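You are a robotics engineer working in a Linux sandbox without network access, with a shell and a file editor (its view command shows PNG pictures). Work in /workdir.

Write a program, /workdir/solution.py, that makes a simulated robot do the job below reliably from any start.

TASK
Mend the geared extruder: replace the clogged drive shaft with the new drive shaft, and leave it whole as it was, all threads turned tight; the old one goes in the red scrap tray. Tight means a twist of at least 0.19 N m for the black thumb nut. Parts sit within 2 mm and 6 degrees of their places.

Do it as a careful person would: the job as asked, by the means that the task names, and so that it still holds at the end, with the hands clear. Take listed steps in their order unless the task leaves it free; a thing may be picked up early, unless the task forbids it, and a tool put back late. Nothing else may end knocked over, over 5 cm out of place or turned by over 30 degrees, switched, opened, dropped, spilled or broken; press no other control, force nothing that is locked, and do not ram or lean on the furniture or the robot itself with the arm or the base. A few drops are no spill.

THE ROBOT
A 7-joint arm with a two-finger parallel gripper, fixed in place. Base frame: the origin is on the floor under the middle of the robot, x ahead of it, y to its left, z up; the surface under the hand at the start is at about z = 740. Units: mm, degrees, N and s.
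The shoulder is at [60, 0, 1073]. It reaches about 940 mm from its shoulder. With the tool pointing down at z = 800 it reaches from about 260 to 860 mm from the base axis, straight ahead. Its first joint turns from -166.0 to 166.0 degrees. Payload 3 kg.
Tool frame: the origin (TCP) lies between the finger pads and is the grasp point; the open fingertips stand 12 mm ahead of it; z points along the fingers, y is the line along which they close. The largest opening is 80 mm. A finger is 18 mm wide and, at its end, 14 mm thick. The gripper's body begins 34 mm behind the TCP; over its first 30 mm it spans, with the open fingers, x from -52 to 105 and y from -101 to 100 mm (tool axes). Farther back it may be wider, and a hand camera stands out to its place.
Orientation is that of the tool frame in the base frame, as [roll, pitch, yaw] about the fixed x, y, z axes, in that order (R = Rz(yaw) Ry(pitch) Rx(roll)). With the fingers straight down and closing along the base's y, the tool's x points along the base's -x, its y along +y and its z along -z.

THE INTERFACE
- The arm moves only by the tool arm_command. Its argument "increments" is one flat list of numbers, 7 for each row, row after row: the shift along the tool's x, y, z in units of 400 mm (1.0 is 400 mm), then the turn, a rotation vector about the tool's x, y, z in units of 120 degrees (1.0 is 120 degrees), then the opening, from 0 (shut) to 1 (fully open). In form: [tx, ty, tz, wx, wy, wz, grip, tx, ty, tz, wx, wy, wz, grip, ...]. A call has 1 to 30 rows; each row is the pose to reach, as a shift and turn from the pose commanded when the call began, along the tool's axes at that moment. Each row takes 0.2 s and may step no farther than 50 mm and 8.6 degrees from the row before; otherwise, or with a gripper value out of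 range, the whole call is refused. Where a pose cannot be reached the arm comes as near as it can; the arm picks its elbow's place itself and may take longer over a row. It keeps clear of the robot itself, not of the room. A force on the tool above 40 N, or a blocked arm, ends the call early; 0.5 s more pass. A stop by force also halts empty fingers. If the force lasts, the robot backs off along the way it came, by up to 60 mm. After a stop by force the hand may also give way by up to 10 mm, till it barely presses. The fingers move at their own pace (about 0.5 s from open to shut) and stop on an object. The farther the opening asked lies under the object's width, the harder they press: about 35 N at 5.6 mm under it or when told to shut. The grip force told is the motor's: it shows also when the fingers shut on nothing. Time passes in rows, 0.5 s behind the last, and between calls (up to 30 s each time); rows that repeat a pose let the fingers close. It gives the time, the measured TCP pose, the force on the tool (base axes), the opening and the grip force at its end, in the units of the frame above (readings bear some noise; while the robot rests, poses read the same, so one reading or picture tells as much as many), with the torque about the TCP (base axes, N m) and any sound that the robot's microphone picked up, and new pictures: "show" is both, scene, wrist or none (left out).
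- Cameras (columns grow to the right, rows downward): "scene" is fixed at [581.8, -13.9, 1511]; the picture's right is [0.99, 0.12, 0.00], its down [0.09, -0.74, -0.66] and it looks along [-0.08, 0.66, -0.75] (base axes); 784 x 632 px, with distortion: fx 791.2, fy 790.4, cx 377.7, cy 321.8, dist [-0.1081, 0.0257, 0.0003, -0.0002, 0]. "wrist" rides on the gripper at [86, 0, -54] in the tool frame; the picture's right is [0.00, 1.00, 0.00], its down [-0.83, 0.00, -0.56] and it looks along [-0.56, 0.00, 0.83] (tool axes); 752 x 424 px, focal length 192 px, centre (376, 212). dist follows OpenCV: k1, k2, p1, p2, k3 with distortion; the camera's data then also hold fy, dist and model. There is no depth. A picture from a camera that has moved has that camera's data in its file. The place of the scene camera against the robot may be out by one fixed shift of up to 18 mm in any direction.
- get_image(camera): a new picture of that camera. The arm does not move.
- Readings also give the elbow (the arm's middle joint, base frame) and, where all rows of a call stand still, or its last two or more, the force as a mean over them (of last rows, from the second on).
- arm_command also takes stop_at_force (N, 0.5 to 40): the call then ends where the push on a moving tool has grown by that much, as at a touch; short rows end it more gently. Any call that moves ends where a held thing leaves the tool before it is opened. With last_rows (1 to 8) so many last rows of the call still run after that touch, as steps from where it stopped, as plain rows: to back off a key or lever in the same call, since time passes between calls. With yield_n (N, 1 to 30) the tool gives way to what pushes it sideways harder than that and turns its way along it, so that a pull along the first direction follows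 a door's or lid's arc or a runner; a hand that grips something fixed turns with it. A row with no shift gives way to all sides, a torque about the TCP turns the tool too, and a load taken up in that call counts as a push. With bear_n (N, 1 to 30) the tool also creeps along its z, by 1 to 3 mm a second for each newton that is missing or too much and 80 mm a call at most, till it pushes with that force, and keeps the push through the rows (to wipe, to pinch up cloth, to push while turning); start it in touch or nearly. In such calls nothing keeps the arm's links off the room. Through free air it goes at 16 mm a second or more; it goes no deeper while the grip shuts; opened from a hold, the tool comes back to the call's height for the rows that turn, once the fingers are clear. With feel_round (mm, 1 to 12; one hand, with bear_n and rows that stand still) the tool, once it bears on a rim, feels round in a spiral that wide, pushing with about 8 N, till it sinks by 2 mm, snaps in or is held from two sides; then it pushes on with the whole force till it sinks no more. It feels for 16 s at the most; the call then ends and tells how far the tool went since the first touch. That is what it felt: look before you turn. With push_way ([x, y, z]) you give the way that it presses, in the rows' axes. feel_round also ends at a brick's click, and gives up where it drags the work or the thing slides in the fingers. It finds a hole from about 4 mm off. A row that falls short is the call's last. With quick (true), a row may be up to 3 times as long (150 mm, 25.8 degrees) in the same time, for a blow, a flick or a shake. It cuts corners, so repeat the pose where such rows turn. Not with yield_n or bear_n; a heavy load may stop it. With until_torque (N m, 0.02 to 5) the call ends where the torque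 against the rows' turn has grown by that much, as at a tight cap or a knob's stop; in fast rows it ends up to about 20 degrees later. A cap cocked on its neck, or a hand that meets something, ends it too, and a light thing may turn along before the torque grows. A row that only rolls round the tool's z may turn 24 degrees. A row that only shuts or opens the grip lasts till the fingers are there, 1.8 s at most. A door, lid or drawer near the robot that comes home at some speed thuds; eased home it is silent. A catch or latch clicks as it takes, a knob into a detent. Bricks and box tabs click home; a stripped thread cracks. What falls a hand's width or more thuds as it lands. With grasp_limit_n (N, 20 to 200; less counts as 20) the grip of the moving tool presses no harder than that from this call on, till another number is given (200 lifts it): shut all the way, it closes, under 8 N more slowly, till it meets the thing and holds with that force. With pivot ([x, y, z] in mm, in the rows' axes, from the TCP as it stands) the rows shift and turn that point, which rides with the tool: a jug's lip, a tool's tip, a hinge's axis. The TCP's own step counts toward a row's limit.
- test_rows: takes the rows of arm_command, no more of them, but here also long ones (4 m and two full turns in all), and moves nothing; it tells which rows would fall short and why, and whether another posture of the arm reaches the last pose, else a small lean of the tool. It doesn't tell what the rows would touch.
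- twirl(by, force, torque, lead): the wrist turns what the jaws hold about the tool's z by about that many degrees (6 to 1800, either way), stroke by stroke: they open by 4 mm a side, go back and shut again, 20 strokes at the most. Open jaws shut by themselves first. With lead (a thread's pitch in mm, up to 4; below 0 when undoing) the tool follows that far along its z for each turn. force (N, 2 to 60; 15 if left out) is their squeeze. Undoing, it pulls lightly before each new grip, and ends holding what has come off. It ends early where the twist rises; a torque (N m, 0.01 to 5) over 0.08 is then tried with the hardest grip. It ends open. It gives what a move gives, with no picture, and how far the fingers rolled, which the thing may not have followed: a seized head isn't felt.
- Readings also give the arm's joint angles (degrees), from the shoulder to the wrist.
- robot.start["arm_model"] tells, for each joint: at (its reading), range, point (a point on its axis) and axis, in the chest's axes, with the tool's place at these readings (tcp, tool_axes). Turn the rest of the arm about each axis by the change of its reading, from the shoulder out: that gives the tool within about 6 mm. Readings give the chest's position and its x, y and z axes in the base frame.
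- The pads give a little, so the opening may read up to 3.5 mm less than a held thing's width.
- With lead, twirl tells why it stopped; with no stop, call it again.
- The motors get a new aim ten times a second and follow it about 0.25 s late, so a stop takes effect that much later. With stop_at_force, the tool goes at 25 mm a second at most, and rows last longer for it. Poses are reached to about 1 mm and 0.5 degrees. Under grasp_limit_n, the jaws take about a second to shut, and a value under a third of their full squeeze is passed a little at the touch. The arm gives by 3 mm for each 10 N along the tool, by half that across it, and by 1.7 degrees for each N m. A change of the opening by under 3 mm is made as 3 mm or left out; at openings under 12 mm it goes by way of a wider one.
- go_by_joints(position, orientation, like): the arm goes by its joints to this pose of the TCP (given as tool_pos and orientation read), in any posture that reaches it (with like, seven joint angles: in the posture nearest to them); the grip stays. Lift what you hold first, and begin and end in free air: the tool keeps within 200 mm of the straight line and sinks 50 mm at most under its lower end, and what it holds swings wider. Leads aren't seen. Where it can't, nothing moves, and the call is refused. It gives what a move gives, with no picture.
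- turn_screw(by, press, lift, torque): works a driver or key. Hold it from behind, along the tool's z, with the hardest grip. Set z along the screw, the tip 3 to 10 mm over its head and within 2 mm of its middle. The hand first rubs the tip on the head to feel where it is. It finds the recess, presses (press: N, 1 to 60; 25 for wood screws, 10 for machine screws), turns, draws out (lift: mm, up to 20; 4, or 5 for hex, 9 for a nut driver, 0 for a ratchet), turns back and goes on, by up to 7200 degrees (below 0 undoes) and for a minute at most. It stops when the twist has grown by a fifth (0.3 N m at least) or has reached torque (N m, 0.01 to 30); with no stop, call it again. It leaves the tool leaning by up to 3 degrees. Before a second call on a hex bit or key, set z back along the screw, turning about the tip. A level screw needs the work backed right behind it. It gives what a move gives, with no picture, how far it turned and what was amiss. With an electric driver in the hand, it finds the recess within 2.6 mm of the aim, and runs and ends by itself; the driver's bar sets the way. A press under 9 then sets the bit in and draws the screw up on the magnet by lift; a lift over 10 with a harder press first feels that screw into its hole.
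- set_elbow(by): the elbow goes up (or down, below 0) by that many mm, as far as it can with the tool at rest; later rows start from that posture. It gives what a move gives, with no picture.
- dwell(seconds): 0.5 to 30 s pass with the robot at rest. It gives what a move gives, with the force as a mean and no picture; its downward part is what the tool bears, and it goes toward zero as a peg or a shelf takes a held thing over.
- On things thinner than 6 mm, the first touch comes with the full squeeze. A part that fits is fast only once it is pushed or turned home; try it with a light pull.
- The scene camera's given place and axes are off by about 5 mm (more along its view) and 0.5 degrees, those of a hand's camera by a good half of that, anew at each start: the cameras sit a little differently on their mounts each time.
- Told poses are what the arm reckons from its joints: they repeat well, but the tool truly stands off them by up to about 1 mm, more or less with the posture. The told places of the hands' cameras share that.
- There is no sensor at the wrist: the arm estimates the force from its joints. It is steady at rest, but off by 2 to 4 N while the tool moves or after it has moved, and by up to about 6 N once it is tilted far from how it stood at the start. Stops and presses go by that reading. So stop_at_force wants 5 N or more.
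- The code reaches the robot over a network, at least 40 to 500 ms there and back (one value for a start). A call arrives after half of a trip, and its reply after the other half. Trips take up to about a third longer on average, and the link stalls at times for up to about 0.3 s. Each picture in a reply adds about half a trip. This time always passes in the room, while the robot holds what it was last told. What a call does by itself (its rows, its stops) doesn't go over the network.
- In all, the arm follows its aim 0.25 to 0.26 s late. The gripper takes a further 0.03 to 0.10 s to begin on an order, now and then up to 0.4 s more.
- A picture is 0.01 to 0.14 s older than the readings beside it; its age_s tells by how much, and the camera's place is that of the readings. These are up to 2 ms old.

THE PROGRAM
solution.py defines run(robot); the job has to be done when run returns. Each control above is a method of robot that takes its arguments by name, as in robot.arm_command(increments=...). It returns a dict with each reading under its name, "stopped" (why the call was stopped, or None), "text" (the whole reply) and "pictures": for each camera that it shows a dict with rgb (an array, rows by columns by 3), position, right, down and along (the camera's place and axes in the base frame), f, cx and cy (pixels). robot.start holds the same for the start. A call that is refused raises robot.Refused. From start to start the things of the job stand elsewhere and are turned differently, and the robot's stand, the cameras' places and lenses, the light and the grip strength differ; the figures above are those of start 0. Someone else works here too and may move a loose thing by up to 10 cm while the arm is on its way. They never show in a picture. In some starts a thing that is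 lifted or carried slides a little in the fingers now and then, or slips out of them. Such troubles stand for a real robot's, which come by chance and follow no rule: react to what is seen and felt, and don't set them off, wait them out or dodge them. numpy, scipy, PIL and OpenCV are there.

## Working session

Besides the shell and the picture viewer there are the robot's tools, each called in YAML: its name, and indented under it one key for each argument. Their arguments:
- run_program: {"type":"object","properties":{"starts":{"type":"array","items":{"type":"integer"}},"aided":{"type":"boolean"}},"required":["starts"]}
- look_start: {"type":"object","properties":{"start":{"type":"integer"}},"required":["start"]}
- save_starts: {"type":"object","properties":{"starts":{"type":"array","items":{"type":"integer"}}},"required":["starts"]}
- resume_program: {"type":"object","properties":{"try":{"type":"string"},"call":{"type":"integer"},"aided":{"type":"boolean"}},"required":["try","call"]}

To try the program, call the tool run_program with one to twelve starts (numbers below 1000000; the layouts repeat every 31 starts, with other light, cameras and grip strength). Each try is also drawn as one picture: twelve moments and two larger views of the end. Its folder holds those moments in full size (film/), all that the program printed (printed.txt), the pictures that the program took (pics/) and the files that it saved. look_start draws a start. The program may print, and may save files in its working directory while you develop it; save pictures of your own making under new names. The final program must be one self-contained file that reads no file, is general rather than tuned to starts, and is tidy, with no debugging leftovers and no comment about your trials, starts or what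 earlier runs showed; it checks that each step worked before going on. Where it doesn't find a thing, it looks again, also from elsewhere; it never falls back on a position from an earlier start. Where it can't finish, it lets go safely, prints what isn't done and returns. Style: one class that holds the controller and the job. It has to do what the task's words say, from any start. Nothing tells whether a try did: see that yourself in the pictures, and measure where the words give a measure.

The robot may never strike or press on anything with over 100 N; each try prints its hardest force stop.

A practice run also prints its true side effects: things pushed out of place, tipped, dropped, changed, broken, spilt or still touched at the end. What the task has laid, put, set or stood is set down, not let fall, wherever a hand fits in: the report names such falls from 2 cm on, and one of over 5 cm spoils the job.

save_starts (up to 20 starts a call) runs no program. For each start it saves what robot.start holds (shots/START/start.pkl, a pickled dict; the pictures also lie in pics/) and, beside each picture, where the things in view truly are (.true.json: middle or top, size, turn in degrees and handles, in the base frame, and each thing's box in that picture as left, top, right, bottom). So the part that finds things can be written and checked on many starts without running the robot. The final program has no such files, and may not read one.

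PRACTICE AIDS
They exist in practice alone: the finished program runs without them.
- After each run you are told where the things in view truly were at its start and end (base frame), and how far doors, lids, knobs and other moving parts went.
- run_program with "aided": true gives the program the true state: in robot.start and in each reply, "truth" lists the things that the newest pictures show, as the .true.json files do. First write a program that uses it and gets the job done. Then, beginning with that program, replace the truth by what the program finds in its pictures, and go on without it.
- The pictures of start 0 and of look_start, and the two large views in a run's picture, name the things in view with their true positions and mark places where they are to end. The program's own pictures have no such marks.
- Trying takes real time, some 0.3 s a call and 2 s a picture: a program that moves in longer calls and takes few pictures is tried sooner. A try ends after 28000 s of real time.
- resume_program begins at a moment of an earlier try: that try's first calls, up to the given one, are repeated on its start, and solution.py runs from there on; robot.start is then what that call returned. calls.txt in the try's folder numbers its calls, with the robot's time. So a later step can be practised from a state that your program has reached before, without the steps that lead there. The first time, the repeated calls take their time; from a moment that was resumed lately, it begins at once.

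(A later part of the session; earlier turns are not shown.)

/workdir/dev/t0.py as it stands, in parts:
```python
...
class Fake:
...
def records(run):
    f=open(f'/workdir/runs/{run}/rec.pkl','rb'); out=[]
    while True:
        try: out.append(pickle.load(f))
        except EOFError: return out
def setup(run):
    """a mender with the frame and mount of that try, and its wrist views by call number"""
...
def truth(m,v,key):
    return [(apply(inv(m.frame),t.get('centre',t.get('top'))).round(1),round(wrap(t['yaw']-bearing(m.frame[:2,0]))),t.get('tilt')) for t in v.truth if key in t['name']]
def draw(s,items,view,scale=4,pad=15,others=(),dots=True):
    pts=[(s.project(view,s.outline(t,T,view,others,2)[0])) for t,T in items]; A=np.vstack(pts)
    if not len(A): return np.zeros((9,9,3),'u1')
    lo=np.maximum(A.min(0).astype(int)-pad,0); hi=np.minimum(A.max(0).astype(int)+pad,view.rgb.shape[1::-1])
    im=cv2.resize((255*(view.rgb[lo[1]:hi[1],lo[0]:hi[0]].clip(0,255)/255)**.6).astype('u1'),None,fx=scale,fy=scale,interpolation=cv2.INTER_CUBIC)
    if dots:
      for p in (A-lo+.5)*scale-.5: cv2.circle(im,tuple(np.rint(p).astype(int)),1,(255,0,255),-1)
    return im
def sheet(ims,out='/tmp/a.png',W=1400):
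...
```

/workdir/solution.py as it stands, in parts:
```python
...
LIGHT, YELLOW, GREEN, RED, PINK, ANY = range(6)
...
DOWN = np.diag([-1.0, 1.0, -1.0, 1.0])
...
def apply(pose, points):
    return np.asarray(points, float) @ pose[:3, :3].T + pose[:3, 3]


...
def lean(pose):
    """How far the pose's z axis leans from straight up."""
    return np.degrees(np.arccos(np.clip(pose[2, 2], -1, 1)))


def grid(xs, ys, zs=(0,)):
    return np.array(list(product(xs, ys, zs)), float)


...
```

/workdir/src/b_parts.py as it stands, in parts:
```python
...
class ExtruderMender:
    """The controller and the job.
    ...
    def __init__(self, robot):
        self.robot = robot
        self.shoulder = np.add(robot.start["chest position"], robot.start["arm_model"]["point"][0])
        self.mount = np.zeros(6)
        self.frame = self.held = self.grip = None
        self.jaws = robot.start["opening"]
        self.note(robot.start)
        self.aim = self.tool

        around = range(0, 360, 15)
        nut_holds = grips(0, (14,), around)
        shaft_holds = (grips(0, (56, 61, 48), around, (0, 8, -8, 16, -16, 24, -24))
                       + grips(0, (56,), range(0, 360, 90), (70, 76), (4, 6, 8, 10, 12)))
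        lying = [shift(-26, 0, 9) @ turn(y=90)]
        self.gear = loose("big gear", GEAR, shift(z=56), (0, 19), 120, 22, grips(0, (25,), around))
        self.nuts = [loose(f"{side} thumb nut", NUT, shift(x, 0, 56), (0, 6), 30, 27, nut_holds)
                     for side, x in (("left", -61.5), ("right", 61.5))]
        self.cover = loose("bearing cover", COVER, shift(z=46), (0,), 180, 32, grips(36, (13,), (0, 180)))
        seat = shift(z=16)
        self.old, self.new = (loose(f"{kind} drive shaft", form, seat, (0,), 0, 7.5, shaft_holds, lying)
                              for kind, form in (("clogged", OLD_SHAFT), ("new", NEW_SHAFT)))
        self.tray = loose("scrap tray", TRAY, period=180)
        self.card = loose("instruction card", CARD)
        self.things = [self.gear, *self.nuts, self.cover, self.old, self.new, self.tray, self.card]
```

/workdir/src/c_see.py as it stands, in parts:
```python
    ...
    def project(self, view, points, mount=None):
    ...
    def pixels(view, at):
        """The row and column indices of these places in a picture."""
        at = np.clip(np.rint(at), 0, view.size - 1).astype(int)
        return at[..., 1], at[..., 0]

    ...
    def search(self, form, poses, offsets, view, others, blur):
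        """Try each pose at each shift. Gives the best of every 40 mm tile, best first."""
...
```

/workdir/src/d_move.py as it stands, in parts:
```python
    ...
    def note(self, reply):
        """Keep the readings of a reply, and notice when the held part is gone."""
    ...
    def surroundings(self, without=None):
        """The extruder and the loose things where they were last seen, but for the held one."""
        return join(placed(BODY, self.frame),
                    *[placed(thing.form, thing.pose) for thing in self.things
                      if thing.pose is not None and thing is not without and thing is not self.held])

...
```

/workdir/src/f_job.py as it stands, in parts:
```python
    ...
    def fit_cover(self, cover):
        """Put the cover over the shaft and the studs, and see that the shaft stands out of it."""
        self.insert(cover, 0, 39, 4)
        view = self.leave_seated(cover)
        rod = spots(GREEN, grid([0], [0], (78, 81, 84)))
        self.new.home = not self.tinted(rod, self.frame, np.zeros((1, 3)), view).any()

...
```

run_program:
  starts: [43,44,49,54,61,33,34,35]
  aided: true

```text
start 43: the program ran to its end; ended at 1077 s after 258 calls; force stops 0; side effects: none; picture: runs/037_start43/film.png
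truly, at the start (base frame, mm): idler bearing middle [508.0, 437.0, 775.0], turned -45.0 degrees; new drive shaft middle [542.0, 635.0, 775.0], turned -129.0 degrees; green bearing cover middle [523.0, 453.0, 791.0], turned -45.0 degrees; small white gear middle [552.0, 481.0, 807.0], turned 45.0 degrees; big white gear middle [523.0, 453.0, 808.0], turned -45.0 degrees; black thumb nut middle [479.0, 496.0, 803.0], turned -45.0 degrees; black thumb nut middle [567.0, 409.0, 803.0], turned -45.0 degrees; clogged drive shaft middle [523.0, 453.0, 790.0], turned -45.0 degrees; red scrap tray top [605.0, 549.0, 744.0], turned -145.0 degrees
truly, at the end (base frame, mm): idler bearing middle [508.0, 437.0, 775.0], turned -45.0 degrees; new drive shaft middle [524.0, 452.0, 790.0], turned -103.0 degrees; green bearing cover middle [524.0, 452.0, 791.0], turned -45.0 degrees; small white gear middle [552.0, 481.0, 807.0], turned 45.0 degrees; big white gear middle [524.0, 453.0, 808.0], turned -43.0 degrees; black thumb nut middle [479.0, 496.0, 803.0], turned 96.0 degrees; black thumb nut middle [567.0, 409.0, 803.0], turned 95.0 degrees; clogged drive shaft middle [601.0, 551.0, 753.0], turned 55.0 degrees; red scrap tray top [605.0, 549.0, 744.0], turned -145.0 degrees; red scrap tray middle [605.0, 549.0, 754.0], turned -145.0 degrees; orange shaft holder middle [414.0, 583.0, 747.0], turned -45.0 degrees; leaflet middle [694.0, 713.0, 873.0], turned -48.0 degrees; narrow terminal block middle [293.0, 683.0, 754.0], turned -45.0 degrees; wide terminal block middle [269.0, 707.0, 754.0], turned -45.0 degrees; white thumb nut middle [346.0, 764.0, 747.0], turned -45.0 degrees; white plug holder middle [255.0, 721.0, 745.0], turned -45.0 degrees
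truly, parts that move: brown pizza box inner wall turns from 90 (shut) to 0 (open) degrees: 0 at the start, 0 to 0 on the way, 0 at the end; brown pizza box left front ear turns from 90 (shut) to 0 (open) degrees: -0 at the start, -0 to -0 on the way, -0 at the end; brown pizza box wall top turns from 90 (shut) to 0 (open) degrees: -0 at the start, -0 to -0 on the way, -0 at the end; brown pizza box front wall turns from 90 (shut) to 0 (open) degrees: -0 at the start, -0 to -0 on the way, -0 at the end; brown pizza box right front ear turns from 90 (shut) to 0 (open) degrees: -0 at the start, -0 to -0 on the way, -0 at the end
Trying again: the arm fell short of a pose.
Trying again: the arm fell short of a pose.
Trying again: the arm fell short of a pose.
The extruder is mended.
t 1077.4 calls 258 cpu 87

start 44: the program ran to its end; ended at 1124 s after 421 calls; force stops 0; side effects: none; picture: runs/037_start44/film.png
truly, at the start (base frame, mm): idler bearing middle [50.0, 618.0, 775.0], turned 0.0 degrees; new drive shaft middle [55.0, 803.0, 775.0], turned 23.0 degrees; green bearing cover middle [50.0, 640.0, 791.0], turned 0.0 degrees; small white gear middle [50.0, 681.0, 807.0], turned 90.0 degrees; big white gear middle [50.0, 640.0, 808.0], turned 0.0 degrees; black thumb nut middle [-12.0, 640.0, 803.0], turned 0.0 degrees; black thumb nut middle [112.0, 640.0, 803.0], turned 0.0 degrees; clogged drive shaft middle [50.0, 640.0, 790.0], turned 0.0 degrees; red scrap tray top [255.0, 655.0, 744.0], turned 0.0 degrees; orange shaft holder middle [-120.0, 655.0, 747.0], turned 0.0 degrees
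truly, at the end (base frame, mm): idler bearing middle [50.0, 618.0, 775.0], turned 0.0 degrees; new drive shaft middle [50.0, 640.0, 790.0], turned 60.0 degrees; green bearing cover middle [115.0, 550.0, 751.0], turned -3.0 degrees; small white gear middle [50.0, 681.0, 807.0], turned 90.0 degrees; big white gear middle [54.0, 522.0, 753.0], turned -1.0 degrees; black thumb nut middle [-30.0, 551.0, 747.0], turned 168.0 degrees; black thumb nut middle [136.0, 586.0, 753.0], turned -123.0 degrees; clogged drive shaft middle [255.0, 648.0, 753.0], turned 0.0 degrees; red scrap tray top [255.0, 655.0, 744.0], turned 0.0 degrees; orange shaft holder middle [-120.0, 655.0, 747.0], turned 0.0 degrees; red scrap tray middle [255.0, 655.0, 754.0], turned 0.0 degrees; leaflet middle [19.0, 945.0, 873.0], turned -4.0 degrees; narrow terminal block middle [-276.0, 640.0, 754.0], turned 0.0 degrees; wide terminal block middle [-310.0, 640.0, 754.0], turned 0.0 degrees; white thumb nut middle [-295.0, 735.0, 747.0], turned 0.0 degrees; white plug holder middle [-330.0, 640.0, 745.0], turned 0.0 degrees
truly, parts that move: brown pizza box inner wall turns from 90 (shut) to 0 (open) degrees: 0 at the start, 0 to 0 on the way, 0 at the end; brown pizza box wall top turns from 90 (shut) to 0 (open) degrees: -0 at the start, -0 to -0 on the way, -0 at the end; brown pizza box left front ear turns from 90 (shut) to 0 (open) degrees: -0 at the start, -0 to -0 on the way, -0 at the end; brown pizza box front wall turns from 90 (shut) to 0 (open) degrees: -0 at the start, -0 to -0 on the way, -0 at the end; brown pizza box right front ear turns from 90 (shut) to 0 (open) degrees: -0 at the start, -0 to -0 on the way, -0 at the end
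Trying again: the right thumb nut slipped out of the fingers.
Trying again: the bearing cover slipped out of the fingers.
Giving up: no pose of the hand is both in reach and clear. Not done: fit the bearing cover; put on the left thumb nut; tighten the left thumb nut; put on the right thumb nut; tighten the right thumb nut; fit the big gear.
t 1123.6 calls 421 cpu 136

start 49: the program ran to its end; ended at 1253 s after 290 calls; force stops 0; side effects: none; picture: runs/037_start49/film.png
truly, at the start (base frame, mm): idler bearing middle [568.0, 100.0, 775.0], turned -90.0 degrees; new drive shaft middle [497.0, 286.0, 775.0], turned 70.0 degrees; green bearing cover middle [590.0, 100.0, 791.0], turned -90.0 degrees; small white gear middle [631.0, 100.0, 807.0], turned 0.0 degrees; big white gear middle [590.0, 100.0, 808.0], turned -90.0 degrees; black thumb nut middle [590.0, 162.0, 803.0], turned -90.0 degrees; black thumb nut middle [590.0, 38.0, 803.0], turned -90.0 degrees; clogged drive shaft middle [590.0, 100.0, 790.0], turned -90.0 degrees; red scrap tray top [711.0, 40.0, 744.0], turned 5.0 degrees; brown pizza box inner wall middle [510.0, -280.0, 741.0], turned to 0.0 degrees (shut 90.0, open 0.0); red scrap tray middle [711.0, 40.0, 754.0], turned 5.0 degrees; brown pizza box wall top middle [510.0, -307.0, 741.0], turned to -0.0 degrees (shut 90.0, open 0.0); brown pizza box front wall middle [510.0, -335.0, 741.0], turned to -0.0 degrees (shut 90.0, open 0.0); brown pizza box left front ear middle [616.0, -334.0, 741.0], turned to -0.0 degrees (shut 90.0, open 0.0); brown pizza box right front ear middle [404.0, -334.0, 741.0], turned to -0.0 degrees (shut 90.0, open 0.0)
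truly, at the end (base frame, mm): idler bearing middle [568.0, 100.0, 775.0], turned -90.0 degrees; new drive shaft middle [590.0, 100.0, 790.0], turned 35.0 degrees; green bearing cover middle [591.0, 100.0, 791.0], turned -90.0 degrees; small white gear middle [631.0, 100.0, 807.0], turned 3.0 degrees; big white gear middle [590.0, 100.0, 808.0], turned -91.0 degrees; black thumb nut middle [590.0, 162.0, 803.0], turned 51.0 degrees; black thumb nut middle [590.0, 38.0, 803.0], turned 79.0 degrees; clogged drive shaft middle [712.0, 40.0, 753.0], turned -174.0 degrees; red scrap tray top [711.0, 40.0, 744.0], turned 5.0 degrees; red scrap tray middle [711.0, 40.0, 754.0], turned 5.0 degrees; orange shaft holder middle [605.0, 270.0, 747.0], turned -90.0 degrees; leaflet middle [899.0, 167.0, 873.0], turned -81.0 degrees; narrow terminal block middle [590.0, 426.0, 754.0], turned -90.0 degrees; wide terminal block middle [590.0, 460.0, 754.0], turned -90.0 degrees; white thumb nut middle [685.0, 445.0, 747.0], turned -90.0 degrees; white plug holder middle [590.0, 480.0, 745.0], turned -90.0 degrees
truly, parts that move: brown pizza box inner wall turns from 90 (shut) to 0 (open) degrees: 0 at the start, 0 to 0 on the way, 0 at the end; brown pizza box wall top turns from 90 (shut) to 0 (open) degrees: -0 at the start, -0 to -0 on the way, -0 at the end; brown pizza box front wall turns from 90 (shut) to 0 (open) degrees: -0 at the start, -0 to -0 on the way, -0 at the end; brown pizza box left front ear turns from 90 (shut) to 0 (open) degrees: -0 at the start, -0 to -0 on the way, -0 at the end; brown pizza box right front ear turns from 90 (shut) to 0 (open) degrees: -0 at the start, -0 to -0 on the way, -0 at the end
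The extruder is mended.
t 1252.3 calls 290 cpu 101

start 54: the program ran to its end; ended at 1463 s after 623 calls; force stops 0; side effects: none; picture: runs/037_start54/film.png
truly, at the start (base frame, mm): idler bearing middle [543.0, 543.0, 775.0], turned -45.0 degrees; new drive shaft middle [661.0, 583.0, 775.0], turned 133.0 degrees; green bearing cover middle [559.0, 559.0, 791.0], turned -45.0 degrees; small white gear middle [587.0, 587.0, 807.0], turned 45.0 degrees; big white gear middle [559.0, 559.0, 808.0], turned -45.0 degrees; black thumb nut middle [515.0, 602.0, 803.0], turned -45.0 degrees; black thumb nut middle [602.0, 515.0, 803.0], turned -45.0 degrees; clogged drive shaft middle [559.0, 559.0, 790.0], turned -45.0 degrees; red scrap tray top [714.0, 424.0, 744.0], turned -45.0 degrees
truly, at the end (base frame, mm): idler bearing middle [543.0, 543.0, 775.0], turned -45.0 degrees; new drive shaft middle [558.0, 559.0, 790.0], turned 135.0 degrees; green bearing cover middle [559.0, 559.0, 791.0], turned -45.0 degrees; small white gear middle [587.0, 587.0, 807.0], turned 46.0 degrees; big white gear middle [486.0, 485.0, 752.0], turned -44.0 degrees; black thumb nut middle [424.0, 565.0, 747.0], turned 116.0 degrees; black thumb nut middle [553.0, 439.0, 747.0], turned 108.0 degrees; clogged drive shaft middle [710.0, 420.0, 753.0], turned -45.0 degrees; red scrap tray top [715.0, 425.0, 744.0], turned -45.0 degrees; red scrap tray middle [715.0, 425.0, 754.0], turned -45.0 degrees; leaflet middle [658.0, 784.0, 873.0], turned -44.0 degrees; orange shaft holder middle [449.0, 689.0, 747.0], turned -45.0 degrees; narrow terminal block middle [328.0, 789.0, 754.0], turned -45.0 degrees; brown pizza box inner wall middle [771.0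, 234.0, 741.0], turned to 0.0 degrees (shut 90.0, open 0.0); brown pizza box wall top middle [790.0, 214.0, 741.0], turned to -0.0 degrees (shut 90.0, open 0.0); white thumb nut middle [382.0, 870.0, 747.0], turned -45.0 degrees
truly, parts that move: brown pizza box inner wall turns from 90 (shut) to 0 (open) degrees: 0 at the start, 0 to 0 on the way, 0 at the end; brown pizza box wall top turns from 90 (shut) to 0 (open) degrees: -0 at the start, -0 to -0 on the way, -0 at the end; brown pizza box left front ear turns from 90 (shut) to 0 (open) degrees: -0 at the start, -0 to -0 on the way, -0 at the end; brown pizza box front wall turns from 90 (shut) to 0 (open) degrees: -0 at the start, -0 to -0 on the way, -0 at the end; brown pizza box right front ear turns from 90 (shut) to 0 (open) degrees: -0 at the start, -0 to -0 on the way, -0 at the end; brown pizza box right side turns from 90 (shut) to 0 (open) degrees: 0 at the start, 0 to 0 on the way, 0 at the end
Giving up: too many mishaps. Not done: fit the bearing cover; put on the left thumb nut; tighten the left thumb nut; put on the right thumb nut; tighten the right thumb nut; fit the big gear.
t 1462.7 calls 623 cpu 182

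start 61: the program ran to its end; ended at 714 s after 168 calls; force stops 0; side effects: none; picture: runs/037_start61/film.png
truly, at the start (base frame, mm): idler bearing middle [472.0, 472.0, 775.0], turned -45.0 degrees; new drive shaft middle [576.0, 546.0, 775.0], turned 3.0 degrees; green bearing cover middle [488.0, 488.0, 791.0], turned -45.0 degrees; small white gear middle [517.0, 517.0, 807.0], turned 45.0 degrees; big white gear middle [488.0, 488.0, 808.0], turned -45.0 degrees; black thumb nut middle [444.0, 532.0, 803.0], turned -45.0 degrees; black thumb nut middle [532.0, 444.0, 803.0], turned -45.0 degrees; clogged drive shaft middle [488.0, 488.0, 790.0], turned -45.0 degrees; red scrap tray top [404.0, 426.0, 744.0], turned 61.0 degrees; red scrap tray middle [404.0, 426.0, 754.0], turned 61.0 degrees; orange shaft holder middle [378.0, 619.0, 747.0], turned -45.0 degrees; narrow terminal block middle [257.0, 718.0, 754.0], turned -45.0 degrees; wide terminal block middle [233.0, 742.0, 754.0], turned -45.0 degrees; white plug holder middle [219.0, 757.0, 745.0], turned -45.0 degrees; blue fuse middle [206.0, 769.0, 753.0], turned -45.0 degrees
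truly, at the end (base frame, mm): idler bearing middle [472.0, 472.0, 776.0], turned -45.0 degrees; new drive shaft middle [482.0, 474.0, 782.0], turned 4.0 degrees; green bearing cover middle [311.0, 368.0, 745.0], turned -45.0 degrees; small white gear middle [517.0, 517.0, 807.0], turned 45.0 degrees; big white gear middle [499.0, 330.0, 752.0], turned -45.0 degrees; black thumb nut middle [326.0, 524.0, 747.0], turned -134.0 degrees; black thumb nut middle [414.0, 329.0, 747.0], turned 145.0 degrees; clogged drive shaft middle [405.0, 425.0, 753.0], turned 61.0 degrees; red scrap tray top [404.0, 426.0, 744.0], turned 61.0 degrees; red scrap tray middle [404.0, 426.0, 754.0], turned 61.0 degrees; orange shaft holder middle [378.0, 619.0, 747.0], turned -45.0 degrees; narrow terminal block middle [257.0, 718.0, 754.0], turned -45.0 degrees
truly, parts that move: brown pizza box inner wall turns from 90 (shut) to 0 (open) degrees: 0 at the start, 0 to 0 on the way, 0 at the end; brown pizza box left front ear turns from 90 (shut) to 0 (open) degrees: -0 at the start, -0 to -0 on the way, -0 at the end; brown pizza box wall top turns from 90 (shut) to 0 (open) degrees: -0 at the start, -0 to -0 on the way, -0 at the end; brown pizza box front wall turns from 90 (shut) to 0 (open) degrees: -0 at the start, -0 to -0 on the way, -0 at the end; brown pizza box right front ear turns from 90 (shut) to 0 (open) degrees: -0 at the start, -0 to -0 on the way, -0 at the end
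Trying again: the new drive shaft slipped out of the fingers.
Giving up: no pose of the hand is both in reach and clear. Not done: fit the new drive shaft; fit the bearing cover; put on the left thumb nut; tighten the left thumb nut; put on the right thumb nut; tighten the right thumb nut; fit the big gear.
t 714.3 calls 168 cpu 148

start 33: the program ran to its end; ended at 1153 s after 253 calls; force stops 0; side effects: none; picture: runs/037_start33/film.png
truly, at the start (base frame, mm): idler bearing middle [543.0, 543.0, 775.0], turned -45.0 degrees; new drive shaft middle [687.0, 515.0, 775.0], turned 162.0 degrees; green bearing cover middle [559.0, 559.0, 791.0], turned -45.0 degrees; small white gear middle [587.0, 587.0, 807.0], turned 45.0 degrees; big white gear middle [559.0, 559.0, 808.0], turned -45.0 degrees; black thumb nut middle [515.0, 602.0, 803.0], turned -45.0 degrees; black thumb nut middle [602.0, 515.0, 803.0], turned -45.0 degrees; clogged drive shaft middle [559.0, 559.0, 790.0], turned -45.0 degrees; red scrap tray top [714.0, 424.0, 744.0], turned -45.0 degrees; brown pizza box right front ear middle [734.0, 120.0, 741.0], turned to -0.0 degrees (shut 90.0, open 0.0); brown pizza box right side middle [813.0, 41.0, 741.0], turned to 0.0 degrees (shut 90.0, open 0.0)
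truly, at the end (base frame, mm): idler bearing middle [543.0, 543.0, 775.0], turned -45.0 degrees; new drive shaft middle [558.0, 559.0, 790.0], turned 136.0 degrees; green bearing cover middle [558.0, 559.0, 791.0], turned -45.0 degrees; small white gear middle [587.0, 587.0, 807.0], turned 44.0 degrees; big white gear middle [558.0, 559.0, 808.0], turned -44.0 degrees; black thumb nut middle [515.0, 602.0, 803.0], turned 96.0 degrees; black thumb nut middle [602.0, 515.0, 803.0], turned 94.0 degrees; clogged drive shaft middle [706.0, 416.0, 753.0], turned -45.0 degrees; red scrap tray top [715.0, 425.0, 744.0], turned -45.0 degrees; orange shaft holder middle [449.0, 689.0, 747.0], turned -45.0 degrees; red scrap tray middle [715.0, 425.0, 754.0], turned -45.0 degrees; leaflet middle [706.0, 824.0, 873.0], turned -59.0 degrees; narrow terminal block middle [328.0, 789.0, 754.0], turned -45.0 degrees; wide terminal block middle [304.0, 813.0, 754.0], turned -45.0 degrees; white thumb nut middle [382.0, 870.0, 747.0], turned -45.0 degrees; white plug holder middle [290.0, 827.0, 745.0], turned -45.0 degrees
truly, parts that move: brown pizza box right front ear turns from 90 (shut) to 0 (open) degrees: -0 at the start, -0 to -0 on the way, -0 at the end; brown pizza box right side turns from 90 (shut) to 0 (open) degrees: 0 at the start, 0 to 0 on the way, 0 at the end; brown pizza box inner wall turns from 90 (shut) to 0 (open) degrees: 0 at the start, 0 to 0 on the way, 0 at the end; brown pizza box wall top turns from 90 (shut) to 0 (open) degrees: -0 at the start, -0 to -0 on the way, -0 at the end; brown pizza box left front ear turns from 90 (shut) to 0 (open) degrees: -0 at the start, -0 to -0 on the way, -0 at the end; brown pizza box front wall turns from 90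 (shut) to 0 (open) degrees: -0 at the start, -0 to -0 on the way, -0 at the end
The extruder is mended.
t 1152.9 calls 253 cpu 81

start 34: the program ran to its end; ended at 10 s after 2 calls; force stops 0; side effects: none; picture: runs/037_start34/film.png
truly, at the start (base frame, mm): idler bearing middle [543.0, 543.0, 775.0], turned -45.0 degrees; new drive shaft middle [554.0, 423.0, 775.0], turned 88.0 degrees; green bearing cover middle [559.0, 559.0, 791.0], turned -45.0 degrees; small white gear middle [587.0, 587.0, 807.0], turned 45.0 degrees; big white gear middle [559.0, 559.0, 808.0], turned -45.0 degrees; black thumb nut middle [515.0, 602.0, 803.0], turned -45.0 degrees; black thumb nut middle [602.0, 515.0, 803.0], turned -45.0 degrees; clogged drive shaft middle [559.0, 559.0, 790.0], turned -45.0 degrees; red scrap tray top [714.0, 424.0, 744.0], turned -45.0 degrees; brown pizza box right front ear middle [734.0, 120.0, 741.0], turned to -0.0 degrees (shut 90.0, open 0.0); brown pizza box inner wall middle [771.0, 234.0, 741.0], turned to 0.0 degrees (shut 90.0, open 0.0); red scrap tray middle [714.0, 424.0, 754.0], turned -45.0 degrees; brown pizza box wall top middle [790.0, 214.0, 741.0], turned to -0.0 degrees (shut 90.0, open 0.0); brown pizza box front wall middle [810.0, 194.0, 741.0], turned to -0.0 degrees (shut 90.0, open 0.0)
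truly, at the end (base frame, mm): idler bearing middle [543.0, 543.0, 775.0], turned -45.0 degrees; new drive shaft middle [554.0, 423.0, 775.0], turned 88.0 degrees; green bearing cover middle [559.0, 559.0, 791.0], turned -45.0 degrees; small white gear middle [587.0, 587.0, 807.0], turned 45.0 degrees; big white gear middle [559.0, 559.0, 808.0], turned -45.0 degrees; black thumb nut middle [515.0, 602.0, 803.0], turned -45.0 degrees; black thumb nut middle [602.0, 515.0, 803.0], turned -45.0 degrees; clogged drive shaft middle [559.0, 559.0, 790.0], turned -45.0 degrees; red scrap tray top [714.0, 424.0, 744.0], turned -45.0 degrees; orange shaft holder middle [449.0, 689.0, 747.0], turned -45.0 degrees; red scrap tray middle [714.0, 424.0, 754.0], turned -45.0 degrees
truly, parts that move: brown pizza box right front ear turns from 90 (shut) to 0 (open) degrees: -0 at the start, -0 to -0 on the way, -0 at the end; brown pizza box inner wall turns from 90 (shut) to 0 (open) degrees: 0 at the start, 0 to 0 on the way, 0 at the end; brown pizza box wall top turns from 90 (shut) to 0 (open) degrees: -0 at the start, -0 to -0 on the way, -0 at the end; brown pizza box front wall turns from 90 (shut) to 0 (open) degrees: -0 at the start, -0 to -0 on the way, -0 at the end
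Giving up: 1.0025 is not a number from 0 to 1. Not done: all of the job.
t 10.2 calls 2 cpu 9

start 35: the program ran to its end; ended at 12 s after 2 calls; force stops 0; side effects: none; picture: runs/037_start35/film.png
truly, at the start (base frame, mm): idler bearing middle [578.0, 508.0, 775.0], turned -45.0 degrees; new drive shaft middle [445.0, 523.0, 775.0], turned 12.0 degrees; green bearing cover middle [594.0, 523.0, 791.0], turned -45.0 degrees; small white gear middle [623.0, 552.0, 807.0], turned 45.0 degrees; big white gear middle [594.0, 523.0, 808.0], turned -45.0 degrees; black thumb nut middle [550.0, 567.0, 803.0], turned -45.0 degrees; black thumb nut middle [638.0, 479.0, 803.0], turned -45.0 degrees; clogged drive shaft middle [594.0, 523.0, 790.0], turned -45.0 degrees; red scrap tray top [717.0, 428.0, 744.0], turned 153.0 degrees; brown pizza box right front ear middle [769.0, 85.0, 741.0], turned to -0.0 degrees (shut 90.0, open 0.0); brown pizza box inner wall middle [806.0, 198.0, 741.0], turned to 0.0 degrees (shut 90.0, open 0.0)
truly, at the end (base frame, mm): idler bearing middle [578.0, 508.0, 775.0], turned -45.0 degrees; new drive shaft middle [445.0, 523.0, 775.0], turned 12.0 degrees; green bearing cover middle [594.0, 523.0, 791.0], turned -45.0 degrees; small white gear middle [623.0, 552.0, 807.0], turned 45.0 degrees; big white gear middle [594.0, 523.0, 808.0], turned -45.0 degrees; black thumb nut middle [550.0, 567.0, 803.0], turned -45.0 degrees; black thumb nut middle [638.0, 479.0, 803.0], turned -45.0 degrees; clogged drive shaft middle [594.0, 523.0, 790.0], turned -45.0 degrees; red scrap tray top [717.0, 428.0, 744.0], turned 153.0 degrees; red scrap tray middle [717.0, 428.0, 754.0], turned 153.0 degrees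; orange shaft holder middle [484.0, 654.0, 747.0], turned -45.0 degrees; narrow terminal block middle [363.0, 754.0, 754.0], turned -45.0 degrees; leaflet middle [725.0, 739.0, 873.0], turned -54.0 degrees
truly, parts that move: brown pizza box right front ear turns from 90 (shut) to 0 (open) degrees: -0 at the start, -0 to -0 on the way, -0 at the end; brown pizza box inner wall turns from 90 (shut) to 0 (open) degrees: 0 at the start, 0 to 0 on the way, 0 at the end
Giving up: 1.00125 is not a number from 0 to 1. Not done: all of the job.
t 11.8 calls 2 cpu 10
```

```bash
cd /workdir; sed -i 's/self.jaws = robot.start\["opening"\]/self.jaws = 80.0/' src/b_parts.py; grep -n -B4 -A3 "SAY Try" runs/037_start43/log.txt | cut -c1-190 | head -40; echo; dev/lg 037_start54 | grep "CARRY\|SAY" | head -24 | cut -c1-60 | tr '\n' ';'
```

```text
106-96 t529    release>set_jaws arm_c [-11.3 125.2  51.7] q7 -66.3 F [-0.3, -0.3, 0.1] op 21.3  
107-97 t530    move>follow arm_c [-11.3 125.8  87.7] q7 -67.5 F [-0.6, 0.7, -0.4] op 21.3  
108-98 t531    move>follow arm_c [-11.4 125.2 149.5] q7 -70.1 F [-0.7, -0.3, -1.9] op 21.3  
109-99 t533    move>follow arm_c [ -3.1 125.3 149.6] q7 -63.4 F [-0.3, 0.6, -1.4] op 21.3  [': row 6 (row 6: the arm is stretched; short by 2.0 mm and 5.0 degrees)']
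110:99 t533 SAY Trying again: the arm fell short of a pose.
111-100 t534    attempt>set_jaws arm_c [ -3.  125.4 150. ] q7 -63.0 F [-0.3, -0.5, 0.3] op 21.3  
112-101 t535    move>follow arm_c [ -3.  125.4 149.9] q7 -63.0 F [-0.3, -0.5, 0.4] op 21.3  
113-102 t536    move>follow arm_c [ -1.6 122.3 150.1] q7 -60.4 F [-0.5, -0.6, -0.7] op 21.3  [': row 2 (row 2: the arm is stretched; short by 4.0 mm and 7.0 degrees)']
114-102 t536 CARRY new drive shaft fit_shaft
115-103 t538    move>follow arm_c [ -5.7 120.7 149.6] q7 -58.4 F [-0.3, 0.6, -1.5] op 21.3  [': row 1 (row 1: the arm is stretched; short by 5.0 mm and 3.0 degrees)']
116:103 t538 SAY Trying again: the arm fell short of a pose.
117-104 t539    attempt>set_jaws arm_c [ -6.  120.6 149.5] q7 -58.4 F [-0.4, 0.7, -1.3] op 21.3  
118-105 t540    move>follow arm_c [ -6.  120.6 149.5] q7 -58.4 F [-0.4, 0.8, -1.4] op 21.3  
119-106 t540    move>follow arm_c [ -9.8 120.1 149.6] q7 -56.3 F [0.3, -1.3, 0.1] op 21.3  [': row 1 (row 1: the arm is stretched; short by 4.0 mm and 3.0 degrees)']
120-106 t540 CARRY new drive shaft fit_shaft
121-107 t541    move>follow arm_c [-15.6 120.3 149.4] q7 -54.3 F [-0.3, -1.3, 0.7] op 21.3  [': row 1 (row 1: the arm is stretched; short by 5.0 mm and 2.0 degrees)']
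122:107 t541 SAY Trying again: the arm fell short of a pose.
123-108 t543    attempt>set_jaws arm_c [-15.5 120.3 149.5] q7 -54.3 F [-0.3, -1.3, 0.7] op 21.3  
124-109 t544    move>follow arm_c [-15.6 120.  150.3] q7 -54.2 F [-1.3, -1.5, -0.8] op 21.3  
125-110 t547    move>follow arm_c [-115.6  143.4  150.4] q7 2.6 F [1.3, 0.1, 0.3] op 21.3  

13 t34 CARRY big gear park;27 t86 CARRY right nut park;45 t283 CARRY left nut park;63 t481 CARRY bearing cover park;78 t513 CARRY clogged shaft scrap;97 t543 CARRY new shaft fit_shaft;113 t572 CARRY bearing cover fit_cover;128 t599 CARRY bearing cover park;142 t628 CARRY new shaft fit_shaft;157 t650 CARRY bearing cover fit_cover;172 t676 CARRY bearing cover park;186 t705 CARRY new shaft fit_shaft;201 t727 CARRY bearing cover fit_cover;216 t753 CARRY bearing cover park;230 t782 CARRY new shaft fit_shaft;245 t804 CARRY bearing cover fit_cover;260 t830 CARRY bearing cover park;274 t859 CARRY new shaft fit_shaft;289 t881 CARRY bearing cover fit_cover;304 t908 CARRY bearing cover park;318 t936 CARRY new shaft fit_shaft;333 t958 CARRY bearing cover fit_cover;358 t996 CARRY bearing cover park;372 t1024 CARRY new shaft fit_shaft;
```

```bash
cd /workdir; grep -n -B7 -A6 "SAY Try" runs/037_start44/log.txt | cut -c1-210 | sed 's/  */ /g'; echo;  grep -n -B7 -A4 "SAY Try" runs/037_start61/log.txt | cut -c1-210| sed 's/  */ /g'
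```

```text
39-32 t97 lower>follow arm_c [62.2 -0.7 70. ] q7 1.5 F [1.2, 0.9, 1.5] op 41.2 
40-33 t162 pick>unscrew twirl [62.2 -0.4 72.3] q7 -192.9 F [0.3, 0.0, 0.8] op 41.6 ['fingers rolled: -940.0']
41-34 t234 pick>unscrew twirl [62.4 -0.5 73.9] q7 -193.5 F [0.6, 0.6, 1.0] op 41.6 ['fingers rolled: -900.0']
42-35 t264 pick>unscrew twirl [62.1 -0.1 80.1] q7 -193.7 F [-1.5, 0.8, 2.3] op 26.4 it has come off its thread and is still held ['fingers rolled: -360.0']
43-36 t265 pick>set_jaws arm_c [62. -0.1 80. ] q7 -193.7 F [-1.2, 0.8, 2.2] op 26.4 
44-37 t267 move>follow arm_c [61.9 -0.4 89.7] q7 -194.0 F [0.3, -0.1, 0.6] op 26.4 
45-38 t272 move>follow arm_c [ 75.7 -68.7 90.1] q7 -47.8 F [-0.5, -0.3, 0.9] op 0.0 stopped in row 23: the held thing left the tool; the command 
46:38 t272 SAY Trying again: the right thumb nut slipped out of the fingers.
47-39 t274 attempt>set_jaws arm_c [ 75.9 -68.6 90.1] q7 -47.8 F [-0.2, -2.2, 0.3] op 40.8 
48-40 t275 move>follow arm_c [ 75.7 -68.8 149.7] q7 -51.9 F [-2.1, 0.0, -0.1] op 40.8 
49-41 t278 move>follow arm_c [ 75.7 -69. 150. ] q7 4.5 F [1.6, 1.1, 0.7] op 40.8 
50-42 t278 SPOT right thumb nut [0.63, 0.62, 0.6, 0.57, 0.4, 0.0, 0.0, 0.0] [ 74.5 -61.6 0. ] yaw 13.9 lean 0.0 err [0.7 0.9 1.4] true yaw -136 tilt 0
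51-42 t278 CARRY left thumb nut park
52-43 t282 move>follow arm_c [-61.8 -0. 149.2] q7 19.4 F [0.1, 1.4, 0.0] op 40.8 
--
427-395 t1075 move>follow arm_c [35.4 0.4 95.4] q7 96.1 F [1.4, 0.6, 2.1] op 45.6 
428-396 t1075 CONFIRM bearing cover [0.7, 0.7, 0.7, 0.7] [-0.9 0. 46. ] yaw 0.1 lean 0.0 err [0.4 0.7 0.9] true yaw 0 tilt 0
429-397 t1076 move>follow arm_c [35.4 0.3 95.1] q7 96.3 F [-0.1, 0.6, 1.3] op 45.6 
430-398 t1080 lower>follow arm_c [34.9 0.5 59.1] q7 97.0 F [-0.4, -0.5, 0.3] op 45.6 
431-399 t1082 pick>set_jaws arm_c [35.2 0.2 58.8] q7 96.7 F [-0.4, -1.1, 1.1] op 31.6 
432-400 t1089 move>follow arm_c [ 34.6 0.1 114.4] q7 95.5 F [-1.2, 1.3, 2.0] op 31.6 
433-401 t1091 move>follow arm_c [ 80.1 -116.5 113.6] q7 66.7 F [-1.4, 2.3, 0.8] op 0.0 stopped in row 6: the held thing left the tool; the commande 
434:401 t1091 SAY Trying again: the bearing cover slipped out of the fingers.
435-402 t1093 attempt>set_jaws arm_c [ 80.1 -116.5 113.6] q7 66.7 F [-2.1, 0.8, 1.7] op 46.0 
436-403 t1094 move>follow arm_c [ 79.8 -116.7 150.5] q7 64.3 F [-0.6, -0.8, 1.8] op 46.0 
437-404 t1097 move>follow arm_c [ 47.5 -131.5 149.9] q7 4.4 F [0.3, 0.7, 0.9] op 46.0 
438-405 t1097 SPOT bearing cover [0.58, 0.51, 0.58, 0.58, 0.31, 0.51, 0.25, 0.51] [ 65.9 -85.5 0. ] yaw 173.8 lean 0.0 err [ 1. 5.1 -5.1] true yaw -3 tilt 6
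439-405 t1097 CARRY new drive shaft fit_shaft
440-406 t1102 move>follow arm_c [ 0.3 -0.5 150.2] q7 14.1 F [-0.9, 2.1, 0.9] op 21.0 

157-143 t642 move>follow arm_c [ -76.7 -211. 107.8] q7 -60.3 F [3.1, -0.7, 0.9] op 21.6 
158-144 t645 move>follow arm_c [ 0.1 -0.9 107.9] q7 -1.7 F [-0.2, -0.8, 2.2] op 21.6 
159-145 t645 CONFIRM new drive shaft [0.46, 0.46] [-0.3 -0.1 16. ] yaw 0.1 lean 0.0 err [-0.1 0.2 0.7] true yaw 60 tilt 0
160-146 t646 move>follow arm_c [ 0. -0.6 107.9] q7 -1.8 F [0.5, -1.4, 2.9] op 21.6 
161-147 t650 lower>follow arm_c [ 0.5 -0.4 72. ] q7 -0.9 F [-0.3, 0.0, 3.0] op 21.6 
162-148 t651 pick>set_jaws arm_c [ 0.5 -0.4 72. ] q7 -0.9 F [-0.2, 0.0, 3.0] op 6.7 
163-149 t653 move>follow arm_c [ 0.3 -0.2 112.3] q7 -1.9 F [1.6, -1.2, -2.0] op 0.0 stopped in row 3: the held thing left the tool; the commande 
164:149 t653 SAY Trying again: the new drive shaft slipped out of the fingers.
165-150 t654 attempt>set_jaws arm_c [ 0.3 -0.2 112.3] q7 -1.9 F [1.6, -1.2, -2.0] op 22.1 
166-151 t655 move>follow arm_c [ -0.1 -0.2 150. ] q7 -2.8 F [-0.3, 0.2, 0.9] op 22.1 
167-152 t656 move>follow arm_c [ 0.5 -0.2 149.6] q7 11.2 F [0.4, -0.5, 1.4] op 22.1 
168-153 t656 SPOT new drive shaft [0.2, 0.17, 0.05, 0.16] [ 0.2 -97.1 0. ] yaw 0.0 lean 0.0 err [ -5.3 -82.6 -7.3] true yaw 49 tilt 75
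```

```bash
cd /workdir; dev/lg 037_start61 | sed -n '/CARRY new/,$p' | grep -v "^.* low " | cut -c1-150 | head -32; cd dev; cat > t14.py <<'E'
exec(open('/workdir/dev/t0.py').read())
ims=[]
for run in ('037_start54','037_start44','037_start61','037_start43','037_start49','037_start33'):
    m,V=setup(run); log=open(f'/workdir/runs/{run}/log.txt').read()
    cs=[int(c) for c in re.findall(r'^(\d+) t\d+ CONFIRM bearing cover.*\n.*CARRY',log,re.M)]
    for c in cs[:1]:
        v=V[c]; P=grid([0],[0],(72,75,78,81,84)); print(run,c,v.colours[(*m.pixels(v,m.project(v,apply(m.frame,P))),GREEN)],truth(m,v,'new drive'))
        m.cover.pose=m.frame@m.cover.seat
        ims.append(draw(m,[(m.new.form,m.frame@m.new.seat)],v,others=m.surroundings().solids,pad=18,scale=3))
sheet(ims)
E
python3 t14.py
```

```text
97 t554 CARRY new shaft fit_shaft
100 t561 CONFIRM new shaft [0.47, 0.48] [ 20.8 104.2 0. ] yaw 0.0 lean 0.0 err [-0.1 1.3 -0.3] true yaw 48 tilt 0
107 t572 GRIP new shaft [0.42, 0.45, 0.5, 0.52, 0.43] moved [0. 0. 0.] [0. 0. 0.] err [ 0.8 1.3 -0.5] true yaw 60 tilt 0
113 t580 CONFIRM new shaft [0.46, 0.46] [-0.1 -0.3 16. ] yaw 0.1 lean 0.0 err [0. 0.1 0.7] true yaw 60 tilt 0
113 t580 CARRY bearing cover fit_cover
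116 t585 CONFIRM bearing cover [0.69, 0.69, 0.69, 0.68] [ -40. -209.3 0. ] yaw -0.1 lean 0.0 err [-0.6 0.4 0.2] true yaw 0 tilt 0
122 t596 GRIP bearing cover [0.56, 0.56, 0.56, 0.57, 0.49] moved [ 0.3 -0.2 0.4] [ 0. -0.3 -0. ] err [ 0.5 0.3 -0.8] true yaw -1 tilt 0
128 t605 CONFIRM bearing cover [0.71, 0.71, 0.7, 0.72] [ 0.1 -0. 46. ] yaw -0.6 lean 0.0 err [0.3 0.3 0.2] true yaw -1 tilt 0
128 t605 CARRY bearing cover park
131 t608 CONFIRM bearing cover [0.69, 0.69, 0.69, 0.69] [ 0.3 -0. 46. ] yaw -0.6 lean 0.0 err [0.5 0.3 0.2] true yaw -1 tilt 0
138 t634 GRIP bearing cover [0.67, 0.25, 0.23, 0.67, 0.08] moved [ 0.3 -0.8 0.3] [ 0.2 -0.3 -0. ] err [ 0.2 0.8 -0.6] true yaw 0 tilt 0
142 t641 CARRY new shaft fit_shaft
145 t645 CONFIRM new shaft [0.46, 0.46] [-0.3 -0.1 16. ] yaw 0.1 lean 0.0 err [-0.1 0.2 0.7] true yaw 60 tilt 0
149 t653 SAY Trying again: the new shaft slipped out of the fingers.
153 t656 SPOT new shaft [0.2, 0.17, 0.05, 0.16] [ 0.2 -97.1 0. ] yaw 0.0 lean 0.0 err [ -5.3 -82.6 -7.3] true yaw 49 tilt 75
155 t664 SPOT new shaft [0.0, 0.06, 0.17, 0.07, 0.13, 0.07, 0.09, 0.07, 0.12] [-18.2 -66.9 9. ] yaw 5.9 lean 90.7 err [-58.1 -56. -33.2] true yaw 49 t
157 t673 SPOT new shaft [0.05, 0.2, 0.2, 0.06, 0.19, 0.2, 0.09, 0.1] [260.3 137. 8.9] yaw 92.5 lean 88.8 err [253.1 185.9 -32.1] true yaw 49 tilt 75
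159 t680 SPOT new shaft [0.06, 0.06, 0.07, 0.0, 0.13, 0.05, 0.0, 0.04, 0.11] [-64.1 -73.7 9. ] yaw 17.7 lean 89.3 err [-36.5 -49.6 -32.4] true yaw 49 
161 t688 SPOT new shaft [0.0, 0.07, 0.16, 0.14, 0.0, 0.13, 0.07, 0.17, 0.15] [-64.4 -70. 9. ] yaw 29.7 lean 90.6 err [-99.8 -72.8 -33.2] true yaw 49 t
163 t695 SPOT new shaft [0.15, 0.1, 0.13] [11.8 -2.1 0. ] yaw 0.0 lean 0.0 err [ 6.3 12.4 -7.3] true yaw 49 tilt 75
165 t702 SPOT new shaft [0.05, 0.09, 0.05, 0.17, 0.13, 0.2, 0.2, 0.12, 0.11] [-159.3 41.7 9. ] yaw 109.1 lean 90.1 err [-148.6 25.7 -32.8] true yaw 49
167 t709 SPOT new shaft [0.46, 0.11, 0.45, 0.07, 0.17, 0.04, 0.0, 0.05, 0.11] [ 19.7 -88.6 9. ] yaw 15.5 lean 90.9 err [-19. -83.6 -33.4] true yaw 49 
167 t709 CARRY new shaft fit_shaft
167 t709 SAY Giving up: no pose of the hand is both in reach and clear. Not done: fit the new shaft; fit the bearing cover; put on the left nut; tight
168 t714 SAY t 714.3 calls 168 cpu 148
037_start54 128 [0.36 0.4  0.33 0.08 0.05] [(array([ 2. ,  0.2, 50.6]), 180, 0)]
037_start44 125 [0.48 0.38 0.23 0.05 0.05] [(array([-0.3, -0.6, 49.1]), 59, 0)]
037_start61 128 [0.46 0.31 0.19 0.05 0.05] [(array([-0.2, -0.4, 49.8]), 60, 0)]
037_start43 142 [0.09 0.05 0.05 0.05 0.05] [(array([-1. , -1.2, 51. ]), -82, 0)]
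037_start49 131 [0.41 0.39 0.3  0.05 0.05] [(array([-0.5, -1.3, 49.1]), 120, 0)]
037_start33 135 [0.08 0.05 0.05 0.05 0.05] [(array([-0.4, -0. , 49.2]), -153, 0)]
```

View /tmp/a.png

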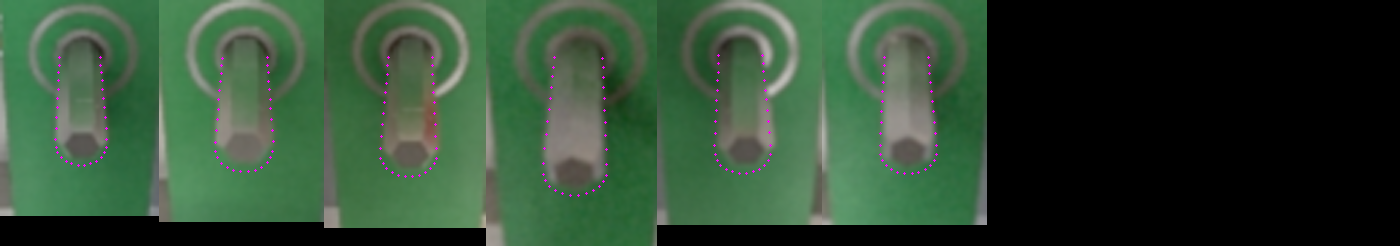

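```bash
cd /workdir/dev; sed -i 's/grid(\[0\], \[0\], (78, 81, 84))/grid([0], [0], (82, 83, 84, 85))/' ../src/f_job.py; cat > t15.py <<'E'
exec(open('/workdir/dev/t0.py').read())
def meas(m,tool):
    wrist = tool[:3, 3] - 210 * tool[:3, 2] - m.shoulder
    along = wrist @ tool[:3, 2]; across = norm(wrist - along * tool[:3, 2])
    return np.hypot(along, across - 88) + 88
for f in sorted(glob.glob('/workdir/runs/03[57]*/rec.pkl')):
    run=f.split('/')[-2]; rec=records(run); r=Fake(); r.start=rec[0][2]; m=ExtruderMender(r); ok=[]
    for i,(n,k,o) in enumerate(rec):
        if isinstance(o,dict) and 'tool_pos' in o and n!='get_image':
            m.note(o)
            if 'out of reach' in o['text']: print(run,i,round(meas(m,m.tool)),round(lean(m.tool@DOWN)),o['joint angles'],re.search('out of reach.*',o['text'])[0][20:90])
            else: ok.append((round(meas(m,m.tool)),round(lean(m.tool@DOWN)),o['joint angles'][3]))
    print(run,'max ok',max(ok),'min',min(ok))
print(rec[0][2]['arm_model'])
E
python3 t15.py | cut -c1-900
```

```text
035_start1 max ok (779, 0, 58.9) min (475, 0, 142.7)
035_start11 max ok (756, 0, 70.2) min (478, 0, 141.6)
035_start12 38 631 1 [-11.1, 80.9, 79.6, 103.2, -84.6, 77.7, -208.5] ched as far as the arm can: row 4 (row 4: joint 7 at its end (1 is at 
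035_start12 39 630 1 [-12.4, 89.6, 85.4, 103.3, -91.8, 85.2, -208.9] ched as far as the arm can: row 1 (row 1: joint 7 at its end (1 is at 
035_start12 40 630 1 [-12.4, 89.6, 85.4, 103.3, -91.8, 85.2, -208.9] ched as far as the arm can: row 1 (row 1: joint 7 at its end (1 is at 
035_start12 41 630 1 [-12.4, 89.6, 85.4, 103.3, -91.8, 85.2, -208.9] ched as far as the arm can: row 1 (row 1: joint 7 at its end (1 is at 
035_start12 42 630 1 [-12.4, 89.6, 85.4, 103.3, -91.8, 85.2, -208.9] ched as far as the arm can: row 1 (row 1: joint 7 at its end (1 is at 
035_start12 43 630 1 [-12.4, 89.6, 85.4, 103.3, -91.8, 85.2, -208.9] ched as far as the arm can: row 1 (row 1: joint 7 at its end (1 is at 
035_start12 44 630 1 [-12.4, 89.6, 85.4, 103.3, -91.8, 85.2, -208.9] ched as far as the arm can: row 1 (row 1: joint 7 at its end (1 is at 
035_start12 45 630 1 [-12.4, 89.6, 85.4, 103.3, -91.8, 85.2, -208.9] ched as far as the arm can: row 1 (row 1: joint 7 at its end (1 is at 
035_start12 max ok (666, 0, 100.1) min (434, 0, 150.6)
035_start13 38 628 1 [34.3, 83.7, 81.7, 103.7, -84.9, 80.1, -208.8] ched as far as the arm can: row 4 (row 4: joint 7 at its end (1 is at 
035_start13 39 627 1 [33.4, 90.2, 86.0, 104.1, -90.7, 85.8, -208.7] ched as far as the arm can: row 1 (row 1: joint 7 at its end (1 is at 
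035_start13 40 627 1 [33.4, 90.2, 85.9, 104.1, -90.7, 85.8, -208.7] ched as far as the arm can: row 1 (row 1: joint 7 at its end (1 is at 
035_start13 41 627 1 [33.4, 90.2, 85.9, 104.1, -90.7, 85.8, -208.7] ched as far as the arm can: row 1 (row 1: joint 7 at its end (1 is at 
035_start13 42 627 1 [33.4, 90.2, 85.9, 104.1, -90.7, 85.8, -208.7] ched as far as the arm can: row 1 (row 1: joint 7 at its end (1 is at 
035_start13 43 627 1 [33.4, 90.2, 85.9, 104.1, -90.7, 85.8, -208.7] ched as far as the arm can: row 1 (row 1: joint 7 at its end (1 is at 
035_start13 44 627 1 [33.4, 90.2, 85.9, 104.1, -90.7, 85.8, -208.7] ched as far as the arm can: row 1 (row 1: joint 7 at its end (1 is at 
035_start13 45 627 1 [33.4, 90.2, 85.9, 104.1, -90.7, 85.8, -208.7] ched as far as the arm can: row 1 (row 1: joint 7 at its end (1 is at 
035_start13 max ok (657, 0, 102.7) min (428, 0, 151.6)
035_start16 max ok (780, 0, 58.1) min (527, 0, 132.0)
035_start18 38 516 0 [-57.3, 77.6, 81.3, 127.3, -85.3, 75.5, -208.7] ched as far as the arm can: row 5 (row 5: joint 7 at its end (1 is at 
035_start18 39 517 0 [-58.3, 85.3, 84.1, 127.3, -89.9, 82.3, -208.5] ched as far as the arm can: row 1 (row 1: joint 7 at its end (1 is at 
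035_start18 40 517 0 [-58.2, 85.3, 84.0, 127.3, -89.9, 82.3, -208.5] ched as far as the arm can: row 1 (row 1: joint 7 at its end (1 is at 
035_start18 41 517 0 [-58.2, 85.3, 84.0, 127.3, -89.9, 82.3, -208.5] ched as far as the arm can: row 1 (row 1: joint 7 at its end (1 is at 
035_start18 42 517 0 [-58.2, 85.3, 84.0, 127.3, -89.9, 82.3, -208.5] ched as far as the arm can: row 1 (row 1: joint 7 at its end (1 is at 
035_start18 43 517 0 [-58.2, 85.3, 84.0, 127.3, -89.9, 82.3, -208.5] ched as far as the arm can: row 1 (row 1: joint 7 at its end (1 is at 
035_start18 44 517 0 [-58.2, 85.3, 84.0, 127.3, -89.9, 82.3, -208.5] ched as far as the arm can: row 1 (row 1: joint 7 at its end (1 is at 
035_start18 45 517 0 [-58.2, 85.3, 84.0, 127.3, -89.9, 82.3, -208.5] ched as far as the arm can: row 1 (row 1: joint 7 at its end (1 is at 
035_start18 max ok (560, 0, 123.2) min (386, 0, 158.3)
035_start23 max ok (776, 24, 59.6) min (427, 0, 151.9)
035_start30 max ok (674, 0, 98.0) min (453, 0, 145.9)
037_start33 max ok (788, 8, 52.6) min (485, 0, 140.7)
037_start34 max ok (590, 0, 118.9) min (495, 0, 138.7)
037_start35 max ok (599, 0, 116.9) min (498, 0, 138.3)
037_start43 99 807 27 [48.7, 75.6, 9.4, 24.0, -33.2, 92.4, -63.4] ched as far as the arm can: row 6 (row 6: the arm is stretched; short 
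037_start43 102 808 25 [48.7, 73.6, 5.9, 26.9, -27.8, 91.6, -60.4] ched as far as the arm can: row 2 (row 2: the arm is stretched; short 
037_start43 103 808 24 [48.8, 73.3, 5.3, 27.3, -25.5, 91.6, -58.4] ched as far as the arm can: row 1 (row 1: the arm is stretched; short 
037_start43 106 808 22 [48.7, 73.5, 5.5, 26.6, -24.3, 91.9, -56.3] ched as far as the arm can: row 1 (row 1: the arm is stretched; short 
037_start43 107 808 20 [48.5, 73.5, 5.9, 26.4, -22.6, 91.9, -54.3] ched as far as the arm can: row 1 (row 1: the arm is stretched; short 
037_start43 max ok (808, 21, 27.8) min (477, 0, 142.0)
037_start44 max ok (784, 8, 54.9) min (467, 0, 144.1)
037_start49 max ok (695, 47, 89.7) min (375, 0, 159.8)
037_start54 max ok (789, 16, 51.6) min (428, 0, 151.7)
037_start61 max ok (768, 0, 64.5) min (411, 0, 154.4)
{'at': [62.23, -3.04, 0.17, 122.49, 0.04, 60.56, 62.37], 'range': [[-164.0, 164.0], [-99.0, 99.0], [-164.0, 164.0], [6.0, 174.0], [-164.0, 164.0], [-33.0, 179.0], [-209.0, 119.0]], 'point': [[60.0, 0.0, 0.0], [60.0, 0.0, 0.0], [52.2, -14.8, 315.6], [90.3, 58.2, 319.9], [264.1, 390.4, 203.0], [264.1, 390.4, 203.0], [304.8, 468.4, 96.0]], 'axis': [[0.0, 0.0, 1.0], [-0.8848, 0.466, 0.0], [-0.0247, -0.047, 0.9986], [-0.8862, 0.4633, -0.0002], [0.4035, 0.7717, -0.4917], [-0.886, 0.4636, 0.0005], [-0.0005, 0.0001, -1.0]], 'slides': [False, False, False, False, False, False, False], 'tcp': [304.8, 468.4, -4.0], 'tool_axes': [[-1.0, -0.0002, 0.0005], [-0.0002, 1.0, 0.0001], [-0.0005, 0.0001, -1.0]]}
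```

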